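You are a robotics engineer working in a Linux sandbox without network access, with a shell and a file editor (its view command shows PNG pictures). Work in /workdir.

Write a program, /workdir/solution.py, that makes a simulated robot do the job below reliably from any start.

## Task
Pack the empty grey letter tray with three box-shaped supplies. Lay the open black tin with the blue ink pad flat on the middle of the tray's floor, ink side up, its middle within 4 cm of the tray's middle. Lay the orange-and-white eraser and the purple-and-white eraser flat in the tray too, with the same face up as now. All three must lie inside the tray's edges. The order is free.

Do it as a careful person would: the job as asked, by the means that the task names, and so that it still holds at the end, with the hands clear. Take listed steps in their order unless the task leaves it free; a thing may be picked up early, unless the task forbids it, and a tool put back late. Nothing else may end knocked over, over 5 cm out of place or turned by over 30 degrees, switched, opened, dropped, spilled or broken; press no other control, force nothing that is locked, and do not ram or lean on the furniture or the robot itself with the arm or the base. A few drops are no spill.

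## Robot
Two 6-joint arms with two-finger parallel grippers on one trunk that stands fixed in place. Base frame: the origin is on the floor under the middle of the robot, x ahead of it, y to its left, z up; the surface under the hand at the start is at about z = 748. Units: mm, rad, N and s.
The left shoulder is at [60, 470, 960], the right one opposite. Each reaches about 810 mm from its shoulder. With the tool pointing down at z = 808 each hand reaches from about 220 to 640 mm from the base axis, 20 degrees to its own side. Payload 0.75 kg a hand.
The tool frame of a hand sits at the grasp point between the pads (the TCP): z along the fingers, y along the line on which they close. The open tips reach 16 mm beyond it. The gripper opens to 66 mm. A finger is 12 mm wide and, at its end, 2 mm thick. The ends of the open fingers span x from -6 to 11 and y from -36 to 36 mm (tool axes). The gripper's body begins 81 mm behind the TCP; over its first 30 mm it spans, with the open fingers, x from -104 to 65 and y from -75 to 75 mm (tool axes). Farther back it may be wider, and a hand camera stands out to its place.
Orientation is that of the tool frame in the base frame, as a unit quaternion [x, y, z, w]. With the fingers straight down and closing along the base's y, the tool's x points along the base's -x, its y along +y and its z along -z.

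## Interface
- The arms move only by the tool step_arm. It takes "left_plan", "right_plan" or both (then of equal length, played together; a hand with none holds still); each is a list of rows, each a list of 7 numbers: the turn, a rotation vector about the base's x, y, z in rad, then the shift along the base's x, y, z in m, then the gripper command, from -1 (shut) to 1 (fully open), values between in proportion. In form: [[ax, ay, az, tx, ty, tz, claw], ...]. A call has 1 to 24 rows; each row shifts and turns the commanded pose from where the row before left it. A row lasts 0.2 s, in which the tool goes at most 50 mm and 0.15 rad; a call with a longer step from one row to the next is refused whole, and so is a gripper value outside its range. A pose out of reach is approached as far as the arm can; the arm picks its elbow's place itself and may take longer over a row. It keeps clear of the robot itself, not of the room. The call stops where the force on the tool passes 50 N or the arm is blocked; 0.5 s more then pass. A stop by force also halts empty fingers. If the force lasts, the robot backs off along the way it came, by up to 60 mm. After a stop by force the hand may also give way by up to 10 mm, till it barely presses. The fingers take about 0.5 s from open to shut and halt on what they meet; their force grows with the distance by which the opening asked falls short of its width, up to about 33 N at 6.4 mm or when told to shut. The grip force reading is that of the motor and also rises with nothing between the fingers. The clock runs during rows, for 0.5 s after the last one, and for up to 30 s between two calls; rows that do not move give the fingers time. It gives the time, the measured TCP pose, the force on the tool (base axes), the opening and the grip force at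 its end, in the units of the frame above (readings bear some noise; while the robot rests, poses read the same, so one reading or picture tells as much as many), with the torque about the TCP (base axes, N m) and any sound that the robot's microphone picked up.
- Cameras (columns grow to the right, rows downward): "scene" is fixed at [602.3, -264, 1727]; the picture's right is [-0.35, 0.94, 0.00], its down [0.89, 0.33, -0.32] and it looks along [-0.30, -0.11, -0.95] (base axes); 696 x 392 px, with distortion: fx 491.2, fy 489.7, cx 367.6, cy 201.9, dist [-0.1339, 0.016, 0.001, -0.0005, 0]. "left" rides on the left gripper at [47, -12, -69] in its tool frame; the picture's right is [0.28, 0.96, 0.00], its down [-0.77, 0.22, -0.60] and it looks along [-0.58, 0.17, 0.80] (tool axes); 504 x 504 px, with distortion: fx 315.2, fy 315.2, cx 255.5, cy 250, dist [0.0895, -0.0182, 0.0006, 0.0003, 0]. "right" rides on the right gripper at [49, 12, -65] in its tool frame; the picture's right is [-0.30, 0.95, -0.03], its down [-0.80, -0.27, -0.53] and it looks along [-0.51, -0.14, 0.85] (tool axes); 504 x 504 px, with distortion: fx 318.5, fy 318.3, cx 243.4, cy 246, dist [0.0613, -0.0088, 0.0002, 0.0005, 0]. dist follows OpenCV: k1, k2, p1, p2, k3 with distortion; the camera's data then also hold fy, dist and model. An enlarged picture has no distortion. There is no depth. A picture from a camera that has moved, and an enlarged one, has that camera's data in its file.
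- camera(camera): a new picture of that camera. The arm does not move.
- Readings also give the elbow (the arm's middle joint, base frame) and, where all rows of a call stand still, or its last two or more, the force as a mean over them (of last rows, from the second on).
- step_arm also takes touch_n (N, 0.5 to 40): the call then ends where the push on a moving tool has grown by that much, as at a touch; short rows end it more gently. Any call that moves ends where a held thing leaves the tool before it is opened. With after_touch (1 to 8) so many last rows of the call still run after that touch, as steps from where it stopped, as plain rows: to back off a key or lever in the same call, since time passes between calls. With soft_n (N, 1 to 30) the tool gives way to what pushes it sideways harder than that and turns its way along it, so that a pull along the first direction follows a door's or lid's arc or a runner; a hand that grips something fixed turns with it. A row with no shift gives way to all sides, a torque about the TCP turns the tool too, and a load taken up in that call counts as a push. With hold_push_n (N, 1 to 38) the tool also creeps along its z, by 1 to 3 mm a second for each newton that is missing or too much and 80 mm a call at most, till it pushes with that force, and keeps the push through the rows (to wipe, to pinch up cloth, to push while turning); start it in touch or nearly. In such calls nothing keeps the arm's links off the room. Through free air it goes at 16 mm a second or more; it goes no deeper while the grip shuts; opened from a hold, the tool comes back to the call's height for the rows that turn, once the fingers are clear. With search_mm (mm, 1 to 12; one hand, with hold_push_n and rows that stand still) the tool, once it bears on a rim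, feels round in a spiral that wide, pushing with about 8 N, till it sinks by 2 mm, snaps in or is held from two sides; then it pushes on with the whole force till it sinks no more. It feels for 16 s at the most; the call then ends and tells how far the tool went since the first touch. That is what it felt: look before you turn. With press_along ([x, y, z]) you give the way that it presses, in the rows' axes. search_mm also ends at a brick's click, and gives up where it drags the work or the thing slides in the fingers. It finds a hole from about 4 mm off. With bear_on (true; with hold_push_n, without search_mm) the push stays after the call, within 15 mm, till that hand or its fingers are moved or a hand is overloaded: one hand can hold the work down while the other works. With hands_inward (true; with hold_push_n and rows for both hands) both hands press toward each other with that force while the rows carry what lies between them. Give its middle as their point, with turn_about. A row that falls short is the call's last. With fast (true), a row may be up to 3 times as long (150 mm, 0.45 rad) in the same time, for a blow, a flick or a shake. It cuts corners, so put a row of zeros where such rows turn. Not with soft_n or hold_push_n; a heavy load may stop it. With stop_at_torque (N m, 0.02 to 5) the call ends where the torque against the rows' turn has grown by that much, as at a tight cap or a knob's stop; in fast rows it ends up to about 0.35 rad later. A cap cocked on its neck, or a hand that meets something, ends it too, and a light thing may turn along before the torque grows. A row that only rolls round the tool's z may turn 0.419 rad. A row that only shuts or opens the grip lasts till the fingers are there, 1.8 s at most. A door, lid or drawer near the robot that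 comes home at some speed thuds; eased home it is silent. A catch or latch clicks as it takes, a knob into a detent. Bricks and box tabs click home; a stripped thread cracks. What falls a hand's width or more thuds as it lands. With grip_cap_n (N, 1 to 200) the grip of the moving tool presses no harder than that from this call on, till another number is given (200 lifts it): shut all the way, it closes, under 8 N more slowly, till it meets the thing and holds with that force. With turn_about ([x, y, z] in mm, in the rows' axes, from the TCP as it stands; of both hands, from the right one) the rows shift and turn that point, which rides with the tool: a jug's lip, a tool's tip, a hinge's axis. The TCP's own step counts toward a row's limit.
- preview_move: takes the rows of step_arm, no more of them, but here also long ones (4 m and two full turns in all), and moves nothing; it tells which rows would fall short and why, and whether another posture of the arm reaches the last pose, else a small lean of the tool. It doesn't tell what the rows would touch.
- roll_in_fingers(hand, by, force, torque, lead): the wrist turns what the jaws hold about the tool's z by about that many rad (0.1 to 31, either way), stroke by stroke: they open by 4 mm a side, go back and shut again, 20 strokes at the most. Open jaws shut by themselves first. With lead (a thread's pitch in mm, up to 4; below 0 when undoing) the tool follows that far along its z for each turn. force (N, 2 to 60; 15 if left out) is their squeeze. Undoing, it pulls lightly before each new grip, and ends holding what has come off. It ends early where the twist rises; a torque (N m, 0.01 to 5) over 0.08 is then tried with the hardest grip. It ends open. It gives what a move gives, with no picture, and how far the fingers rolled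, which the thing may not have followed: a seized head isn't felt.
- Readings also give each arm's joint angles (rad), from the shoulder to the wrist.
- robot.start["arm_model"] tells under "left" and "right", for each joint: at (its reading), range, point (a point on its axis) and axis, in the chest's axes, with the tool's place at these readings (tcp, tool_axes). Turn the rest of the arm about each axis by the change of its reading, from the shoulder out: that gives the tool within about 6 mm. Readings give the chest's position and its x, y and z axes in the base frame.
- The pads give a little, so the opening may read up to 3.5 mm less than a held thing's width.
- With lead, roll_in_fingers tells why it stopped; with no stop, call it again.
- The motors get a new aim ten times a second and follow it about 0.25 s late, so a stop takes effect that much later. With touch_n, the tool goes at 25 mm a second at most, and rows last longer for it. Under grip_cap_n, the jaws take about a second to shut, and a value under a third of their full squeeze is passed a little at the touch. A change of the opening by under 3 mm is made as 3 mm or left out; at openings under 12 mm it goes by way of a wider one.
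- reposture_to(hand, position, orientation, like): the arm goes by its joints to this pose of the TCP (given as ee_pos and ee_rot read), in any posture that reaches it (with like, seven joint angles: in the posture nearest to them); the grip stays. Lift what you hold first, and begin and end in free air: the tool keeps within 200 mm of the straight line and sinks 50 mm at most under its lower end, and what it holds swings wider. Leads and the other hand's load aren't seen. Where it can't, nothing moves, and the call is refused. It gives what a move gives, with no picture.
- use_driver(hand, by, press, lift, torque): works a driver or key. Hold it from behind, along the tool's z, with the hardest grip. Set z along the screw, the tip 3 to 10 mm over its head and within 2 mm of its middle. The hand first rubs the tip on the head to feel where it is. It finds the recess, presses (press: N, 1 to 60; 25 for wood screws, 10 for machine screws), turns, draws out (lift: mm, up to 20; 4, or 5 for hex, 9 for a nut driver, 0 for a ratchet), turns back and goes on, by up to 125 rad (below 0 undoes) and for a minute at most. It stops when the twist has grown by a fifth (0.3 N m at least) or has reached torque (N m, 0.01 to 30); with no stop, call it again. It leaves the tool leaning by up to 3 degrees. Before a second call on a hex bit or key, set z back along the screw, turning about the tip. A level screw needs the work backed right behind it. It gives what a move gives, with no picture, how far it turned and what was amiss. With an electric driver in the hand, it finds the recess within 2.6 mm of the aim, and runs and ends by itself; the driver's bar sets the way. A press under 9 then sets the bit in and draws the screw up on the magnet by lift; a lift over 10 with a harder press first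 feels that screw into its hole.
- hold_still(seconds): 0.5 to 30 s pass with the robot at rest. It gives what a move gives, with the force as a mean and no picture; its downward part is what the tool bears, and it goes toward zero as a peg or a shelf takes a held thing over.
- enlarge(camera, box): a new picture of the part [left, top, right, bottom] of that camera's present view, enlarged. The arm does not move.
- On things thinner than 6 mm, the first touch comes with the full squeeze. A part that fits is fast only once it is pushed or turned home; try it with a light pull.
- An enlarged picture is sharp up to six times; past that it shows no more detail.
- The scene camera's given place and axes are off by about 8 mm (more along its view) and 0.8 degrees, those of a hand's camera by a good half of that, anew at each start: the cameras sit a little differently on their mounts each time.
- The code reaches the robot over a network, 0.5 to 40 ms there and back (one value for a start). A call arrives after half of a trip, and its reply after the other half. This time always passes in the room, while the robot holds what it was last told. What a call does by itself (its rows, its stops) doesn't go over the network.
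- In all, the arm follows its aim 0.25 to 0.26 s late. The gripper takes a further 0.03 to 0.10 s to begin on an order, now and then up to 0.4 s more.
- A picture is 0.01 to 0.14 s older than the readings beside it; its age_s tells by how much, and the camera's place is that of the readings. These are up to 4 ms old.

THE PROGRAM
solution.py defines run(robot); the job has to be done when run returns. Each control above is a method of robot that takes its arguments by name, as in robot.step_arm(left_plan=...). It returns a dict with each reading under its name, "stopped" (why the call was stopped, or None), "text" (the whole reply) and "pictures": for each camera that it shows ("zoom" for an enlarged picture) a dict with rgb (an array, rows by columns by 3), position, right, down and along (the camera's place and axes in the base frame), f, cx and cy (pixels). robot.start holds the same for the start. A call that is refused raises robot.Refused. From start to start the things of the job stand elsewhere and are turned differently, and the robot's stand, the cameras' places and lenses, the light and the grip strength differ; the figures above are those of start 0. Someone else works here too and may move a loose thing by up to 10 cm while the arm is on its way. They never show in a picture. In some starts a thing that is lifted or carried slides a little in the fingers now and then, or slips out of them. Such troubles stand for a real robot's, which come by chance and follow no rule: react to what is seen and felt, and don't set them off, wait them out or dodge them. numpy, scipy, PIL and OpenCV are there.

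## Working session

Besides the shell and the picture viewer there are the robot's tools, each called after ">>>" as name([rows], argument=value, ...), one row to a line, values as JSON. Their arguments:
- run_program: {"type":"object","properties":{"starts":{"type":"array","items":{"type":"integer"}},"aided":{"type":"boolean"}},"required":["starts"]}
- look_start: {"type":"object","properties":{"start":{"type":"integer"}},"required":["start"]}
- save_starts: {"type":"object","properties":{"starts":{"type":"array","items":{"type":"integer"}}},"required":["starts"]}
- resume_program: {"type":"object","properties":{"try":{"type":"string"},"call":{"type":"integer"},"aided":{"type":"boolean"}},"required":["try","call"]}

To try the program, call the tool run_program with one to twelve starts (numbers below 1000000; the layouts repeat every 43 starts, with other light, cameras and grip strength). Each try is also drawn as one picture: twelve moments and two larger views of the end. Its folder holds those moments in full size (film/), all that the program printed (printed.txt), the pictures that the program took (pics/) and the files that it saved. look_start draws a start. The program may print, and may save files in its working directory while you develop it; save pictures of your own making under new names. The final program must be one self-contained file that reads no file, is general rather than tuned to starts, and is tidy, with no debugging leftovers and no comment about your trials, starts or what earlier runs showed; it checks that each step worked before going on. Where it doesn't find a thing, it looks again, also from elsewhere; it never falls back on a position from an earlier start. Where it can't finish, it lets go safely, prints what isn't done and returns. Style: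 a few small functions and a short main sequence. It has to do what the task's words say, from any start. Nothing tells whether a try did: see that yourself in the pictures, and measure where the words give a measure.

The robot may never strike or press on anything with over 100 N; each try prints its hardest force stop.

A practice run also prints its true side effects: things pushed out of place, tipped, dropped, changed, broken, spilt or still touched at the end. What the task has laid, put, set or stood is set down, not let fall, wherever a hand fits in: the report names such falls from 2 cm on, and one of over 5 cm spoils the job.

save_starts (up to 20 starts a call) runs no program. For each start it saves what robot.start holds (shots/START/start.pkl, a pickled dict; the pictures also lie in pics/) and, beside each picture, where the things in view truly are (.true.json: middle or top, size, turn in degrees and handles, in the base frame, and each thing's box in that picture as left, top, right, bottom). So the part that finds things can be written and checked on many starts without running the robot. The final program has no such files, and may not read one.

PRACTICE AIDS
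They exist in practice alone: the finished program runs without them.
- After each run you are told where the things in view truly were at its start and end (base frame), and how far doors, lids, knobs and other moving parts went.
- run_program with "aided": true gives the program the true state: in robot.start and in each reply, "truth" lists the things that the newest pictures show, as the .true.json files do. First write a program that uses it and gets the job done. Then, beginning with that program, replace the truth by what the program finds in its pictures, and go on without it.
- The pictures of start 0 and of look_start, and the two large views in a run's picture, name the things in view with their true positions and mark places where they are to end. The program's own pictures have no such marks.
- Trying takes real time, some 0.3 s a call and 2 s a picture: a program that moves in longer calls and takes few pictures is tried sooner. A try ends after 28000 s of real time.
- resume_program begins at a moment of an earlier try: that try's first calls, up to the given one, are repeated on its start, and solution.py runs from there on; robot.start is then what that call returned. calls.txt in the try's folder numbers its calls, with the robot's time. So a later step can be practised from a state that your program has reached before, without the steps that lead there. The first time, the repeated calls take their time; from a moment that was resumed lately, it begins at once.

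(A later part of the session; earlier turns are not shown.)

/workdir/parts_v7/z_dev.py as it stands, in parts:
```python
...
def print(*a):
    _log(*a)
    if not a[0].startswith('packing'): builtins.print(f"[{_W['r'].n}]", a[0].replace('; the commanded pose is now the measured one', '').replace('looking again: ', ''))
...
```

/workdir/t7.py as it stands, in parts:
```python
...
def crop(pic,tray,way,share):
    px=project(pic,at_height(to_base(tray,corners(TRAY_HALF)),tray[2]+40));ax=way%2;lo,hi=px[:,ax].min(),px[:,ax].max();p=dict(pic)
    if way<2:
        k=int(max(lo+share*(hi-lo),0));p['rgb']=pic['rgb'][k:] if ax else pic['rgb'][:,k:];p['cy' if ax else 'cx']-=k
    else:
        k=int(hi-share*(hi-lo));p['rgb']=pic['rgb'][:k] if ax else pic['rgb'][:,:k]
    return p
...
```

```bash
cd /workdir && python3 chk.py '04[23]' <<E
1054 408 -189 753 168 403 -179 745 -101 306 -179 751 170 292 -82 751 79
1055 392 -144 763 -39 408 -142 755 173 475 -48 761 48 340 -32 761 -96
1056 426 -68 755 151 416 -66 747 1 360 -178 752 1 394 53 752 -4
1057 454 -3 768 -145 460 -12 760 180 393 -121 765 -86 516 98 765 -178
1058 402 -39 768 177 401 -42 760 86 295 -63 766 88 300 25 766 -90
1059 528 -26 755 75 534 -31 747 108 495 -127 753 2 399 -28 753 -88
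1060 450 -41 771 61 448 -40 763 -84 346 -115 768 2 329 21 768 -75
1061 340 -70 764 -26 339 -64 756 -176 392 42 761 63 266 43 761 -86
1062 350 87 755 -175 355 92 747 -87 253 48 753 -74 454 153 753 -177
1063 427 -45 756 7 423 -38 748 -81 313 13 754 95 317 -103 754 99
1064 448 45 765 101 447 58 757 100 328 97 763 97 338 -15 763 -64
1065 391 -51 768 -144 402 -43 760 179 457 33 766 -130 341 77 766 -4
1066 384 103 765 -8 372 112 757 -94 270 164 763 -10 263 59 763 -96
1067 398 -142 757 -170 399 -150 749 101 503 -160 754 100 290 -147 754 95
1068 526 -24 766 80 527 -20 758 -8 470 89 763 -8 490 -143 763 170
1069 489 26 758 -6 478 37 750 -96 373 14 755 83 375 100 755 -12
1070 423 65 765 -158 426 67 757 -9 462 -44 763 172 494 170 763 -157
1071 566 152 753 132 570 139 745 100 472 69 751 -78 443 164 751 87
1040 411 52 753 -110 420 65 745 -94 288 18 751 -91 308 150 751 -89
E
cmp solution.py final_v4.py && echo same; cat runs/04[0-3]_*/printed.txt | sed 's/row [0-9]* (.* hand)//' | sort | uniq -c; for s in 042_start1060 043_start1066 043_start1069; do ls runs/$s/pics | grep -E "(left|right).png" | tr '\n' ' '; echo; done
```

```text
1054 tin off 11 wall gaps [38, 39, 15] between 15 mid heights [8, 6, 6]
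1055 tin off 16 wall gaps [20, 32, 28] between 23 mid heights [8, 6, 6]
1056 tin off 10 wall gaps [26, 31, 32] between 19 mid heights [8, 5, 5]
1057 tin off 11 wall gaps [28, 24, 33] between 22 mid heights [8, 5, 5]
1058 tin off 3 wall gaps [44, 49, 29] between 26 mid heights [8, 6, 6]
1059 tin off 8 wall gaps [28, 22, 18] between 32 mid heights [8, 6, 6]
1060 tin off 2 wall gaps [32, 24, 15] between 34 mid heights [8, 5, 5]
1061 tin off 6 wall gaps [36, 31, 22] between 20 mid heights [8, 5, 5]
1062 tin off 7 wall gaps [41, 43, 32] between 23 mid heights [8, 6, 6]
1063 tin off 8 wall gaps [39, 21, 39] between 40 mid heights [8, 6, 6]
1064 tin off 13 wall gaps [51, 29, 26] between 26 mid heights [8, 6, 6]
1065 tin off 14 wall gaps [22, 38, 25] between 15 mid heights [8, 6, 6]
1066 tin off 15 wall gaps [36, 28, 28] between 35 mid heights [8, 6, 6]
1067 tin off 8 wall gaps [39, 53, 44] between 34 mid heights [8, 5, 5]
1068 tin off 4 wall gaps [46, 17, 26] between 36 mid heights [8, 5, 5]
1069 tin off 16 wall gaps [38, 51, 24] between 34 mid heights [8, 5, 5]
1070 tin off 4 wall gaps [33, 36, 27] between 19 mid heights [8, 6, 6]
1071 tin off 14 wall gaps [22, 37, 27] between 23 mid heights [8, 6, 6]
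1040 tin off 16 wall gaps [34, 24, 11] between 25 mid heights [8, 6, 6]
same
     43 all three lie in the tray
      3 looking again: it is not in the fingers
      3 looking again: it is not under the hand
     21 looking again: it is not where it was expected
      5 looking again: stopped in : the held thing left the tool; the commanded pose is now the measured one
     66 packing the ink pad
     52 packing the orange eraser
     46 packing the purple eraser
000_left.png 000_right.png 015_right.png 027_right.png 030_right.png 043_right.png 083_right.png 087_right.png 099_right.png 142_left.png 145_left.png 163_left.png 191_left.png 194_left.png 210_left.png 
000_left.png 000_right.png 015_right.png 019_right.png 030_right.png 054_right.png 058_right.png 071_right.png 126_left.png 129_left.png 142_left.png 193_right.png 196_right.png 210_right.png 
000_left.png 000_right.png 014_right.png 026_right.png 030_right.png 044_right.png 069_right.png 072_right.png 091_right.png 137_right.png 140_right.png 150_right.png 193_left.png 196_left.png 209_left.png 
```

View /tmp/a.png

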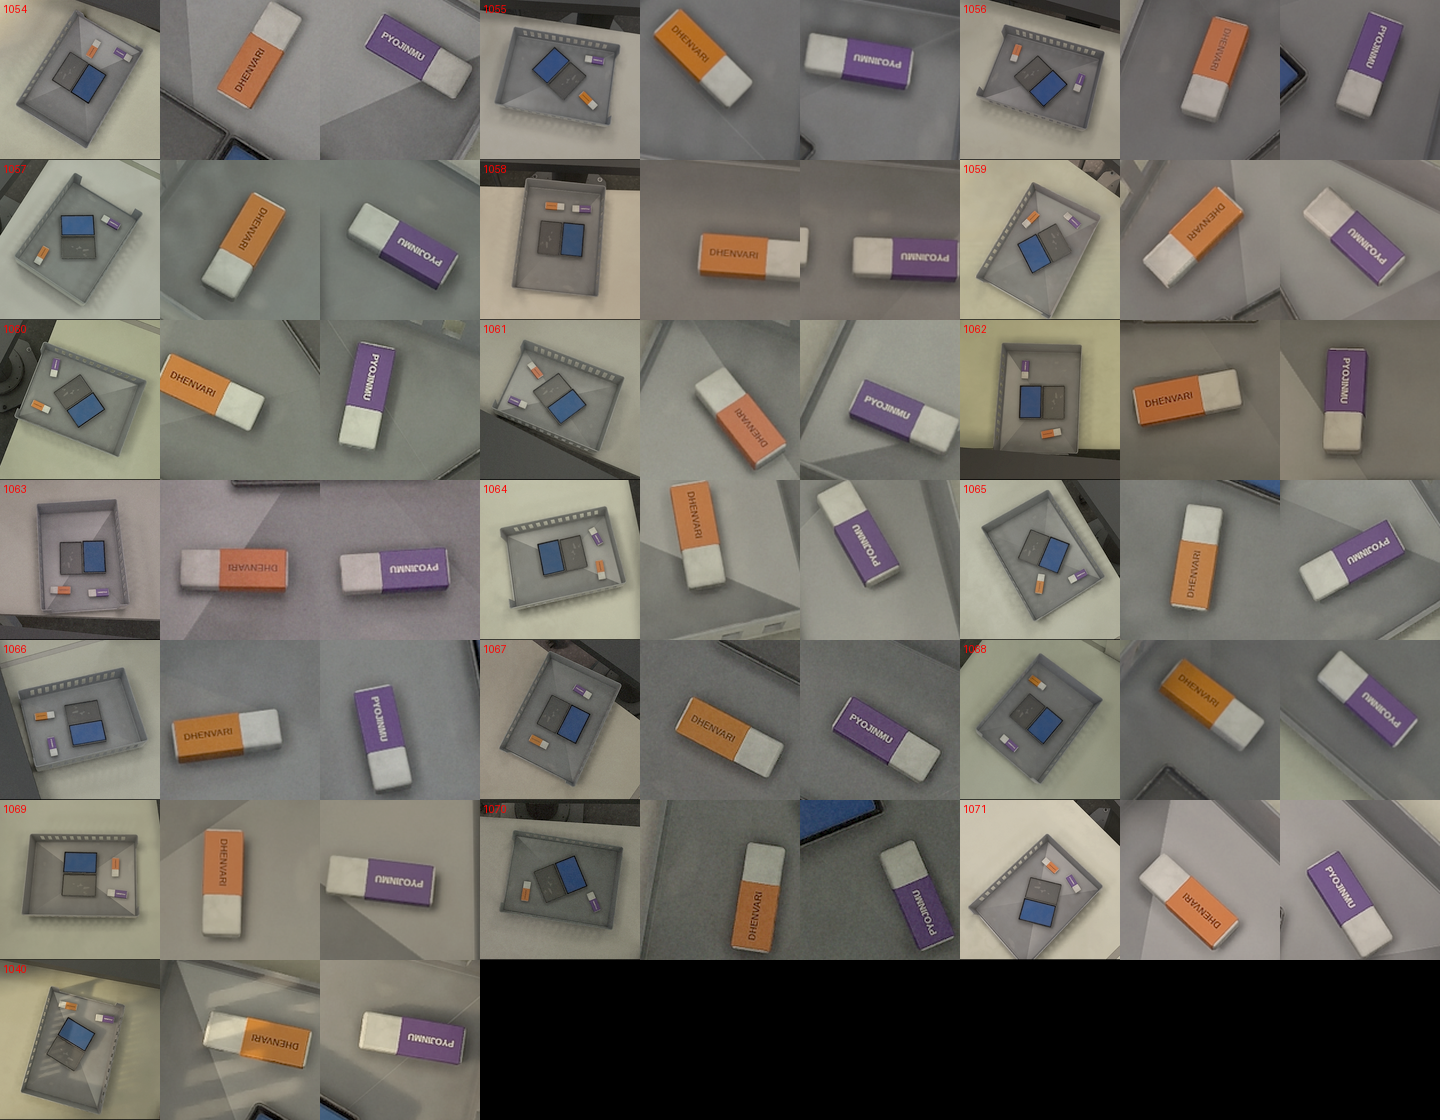

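```bash
cd /workdir && python3 - <<'E'
import glob
from PIL import Image,ImageDraw
ds=sorted(glob.glob('runs/04[0-3]_start*')); print(len(ds))
M=Image.new('RGB',(1440,90*6+240))
for k,d in enumerate(ds):
    z=sorted(glob.glob(d+'/pics/*zoom*.png'))[2:4]
    for j,f in enumerate(z):
        i=Image.open(f).convert('RGB'); sc=i.width/696
        M.paste(i.crop([int(c*sc) for c in (278,126,418,266)]).resize((90,90),Image.LANCZOS).point(lambda x:255*(x/255)**.7),(180*(k%8)+90*j,90*(k//8)))
for k,f in enumerate(['042_start1060/pics/163_left','042_start1060/pics/210_left','043_start1066/pics/030_right','043_start1066/pics/071_right','043_start1069/pics/044_right','043_start1069/pics/091_right']):
    M.paste(Image.open(f'runs/{f}.png').convert('RGB').resize((240,240)).point(lambda x:255*(x/255)**.6),(240*k,540))
M.save('/tmp/a.png')
E
t(){ sed -n "$2p" runs/$1/calls.txt | awk '{printf "%s%s:%.1f ", substr($4,1,1),$1,$2-p; p=$2}'; echo; }; t 042_start1060 136,162; t 043_start1066 22,46; t 043_start1069 33,58
```

```text
43
s136:155.6 s137:0.7 s138:0.7 c139:0.0 s140:1.0 s141:0.9 s142:1.2 s143:0.7 s144:0.7 s145:0.7 s146:0.8 s147:0.7 s148:0.7 s149:0.7 s150:0.8 s151:0.7 s152:0.7 s153:0.9 s154:1.7 s155:2.0 s156:3.3 c157:0.0 e158:0.9 e159:2.2 e160:0.2 e161:0.2 s162:3.5 
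s22:29.5 s23:0.7 s24:0.7 s25:0.8 c26:0.0 s27:1.7 s28:0.7 s29:0.9 s30:0.8 s31:0.7 s32:0.7 s33:0.7 s34:1.0 s35:1.5 s36:1.3 s37:5.4 s38:1.1 c39:0.0 e40:1.1 e41:2.0 e42:0.2 e43:0.2 s44:4.0 s45:2.4 c46:0.0 
s33:43.9 s34:0.7 s35:0.8 s36:0.7 s37:0.7 c38:0.1 s39:1.0 s40:0.9 s41:5.6 s42:0.7 s43:0.8 s44:0.7 s45:0.8 s46:0.9 s47:1.7 s48:0.8 s49:2.1 s50:3.2 c51:0.0 e52:1.0 e53:2.3 e54:0.1 e55:0.3 s56:5.9 s57:2.1 c58:0.1 
```

View /tmp/a.png

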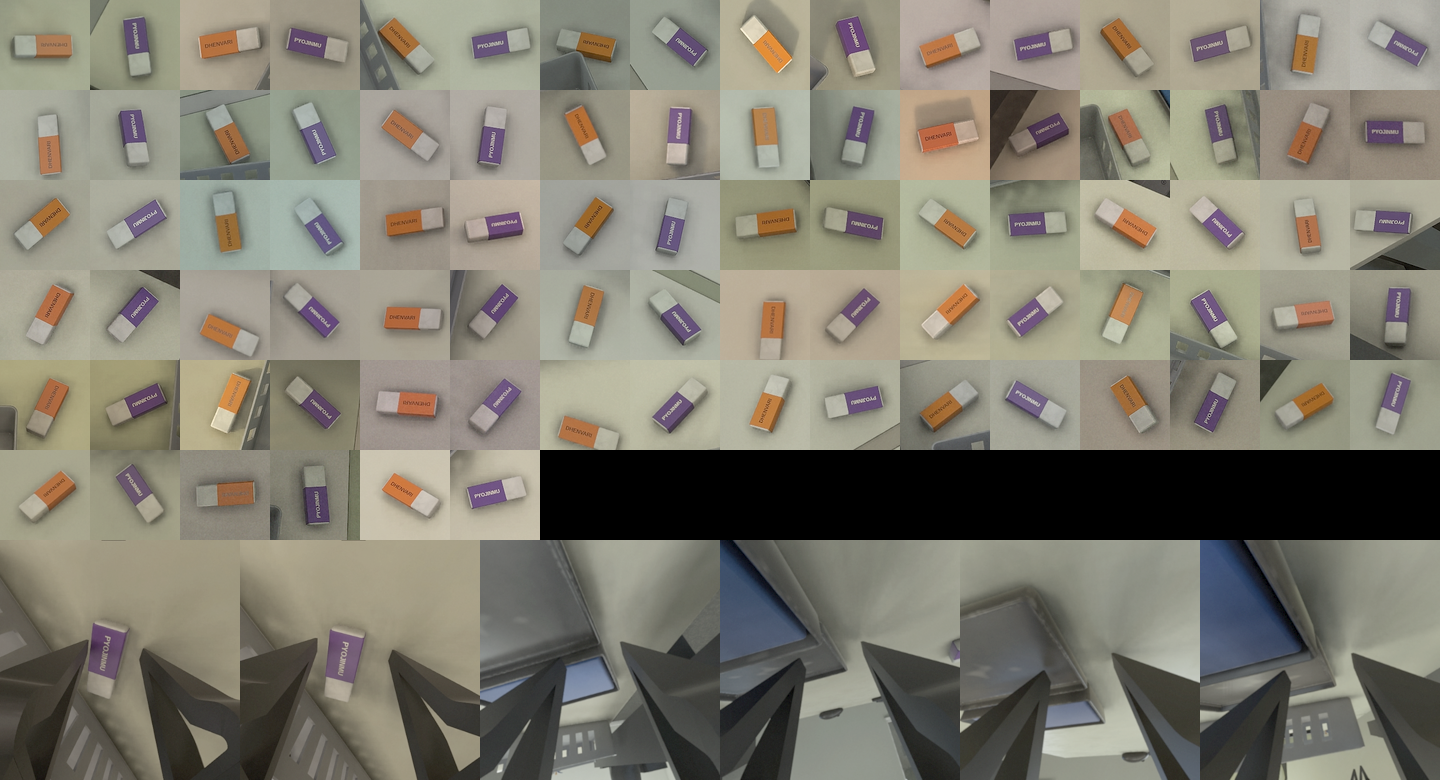

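```bash
cd /workdir && cmp solution.py runs/043_start1040/solution.py && cmp solution.py runs/040_start1029/solution.py && echo "tested file is in place"; grep -n -E "^(import|from) " solution.py; grep -c -i -E "open\(|pickle|truth|debug" solution.py; awk 'length>120' solution.py | wc -l
```

```text
tested file is in place
6:from dataclasses import dataclass, replace
7:from itertools import product
9:import cv2
10:import numpy as np
11:from scipy.spatial.transform import Rotation
0
0
```

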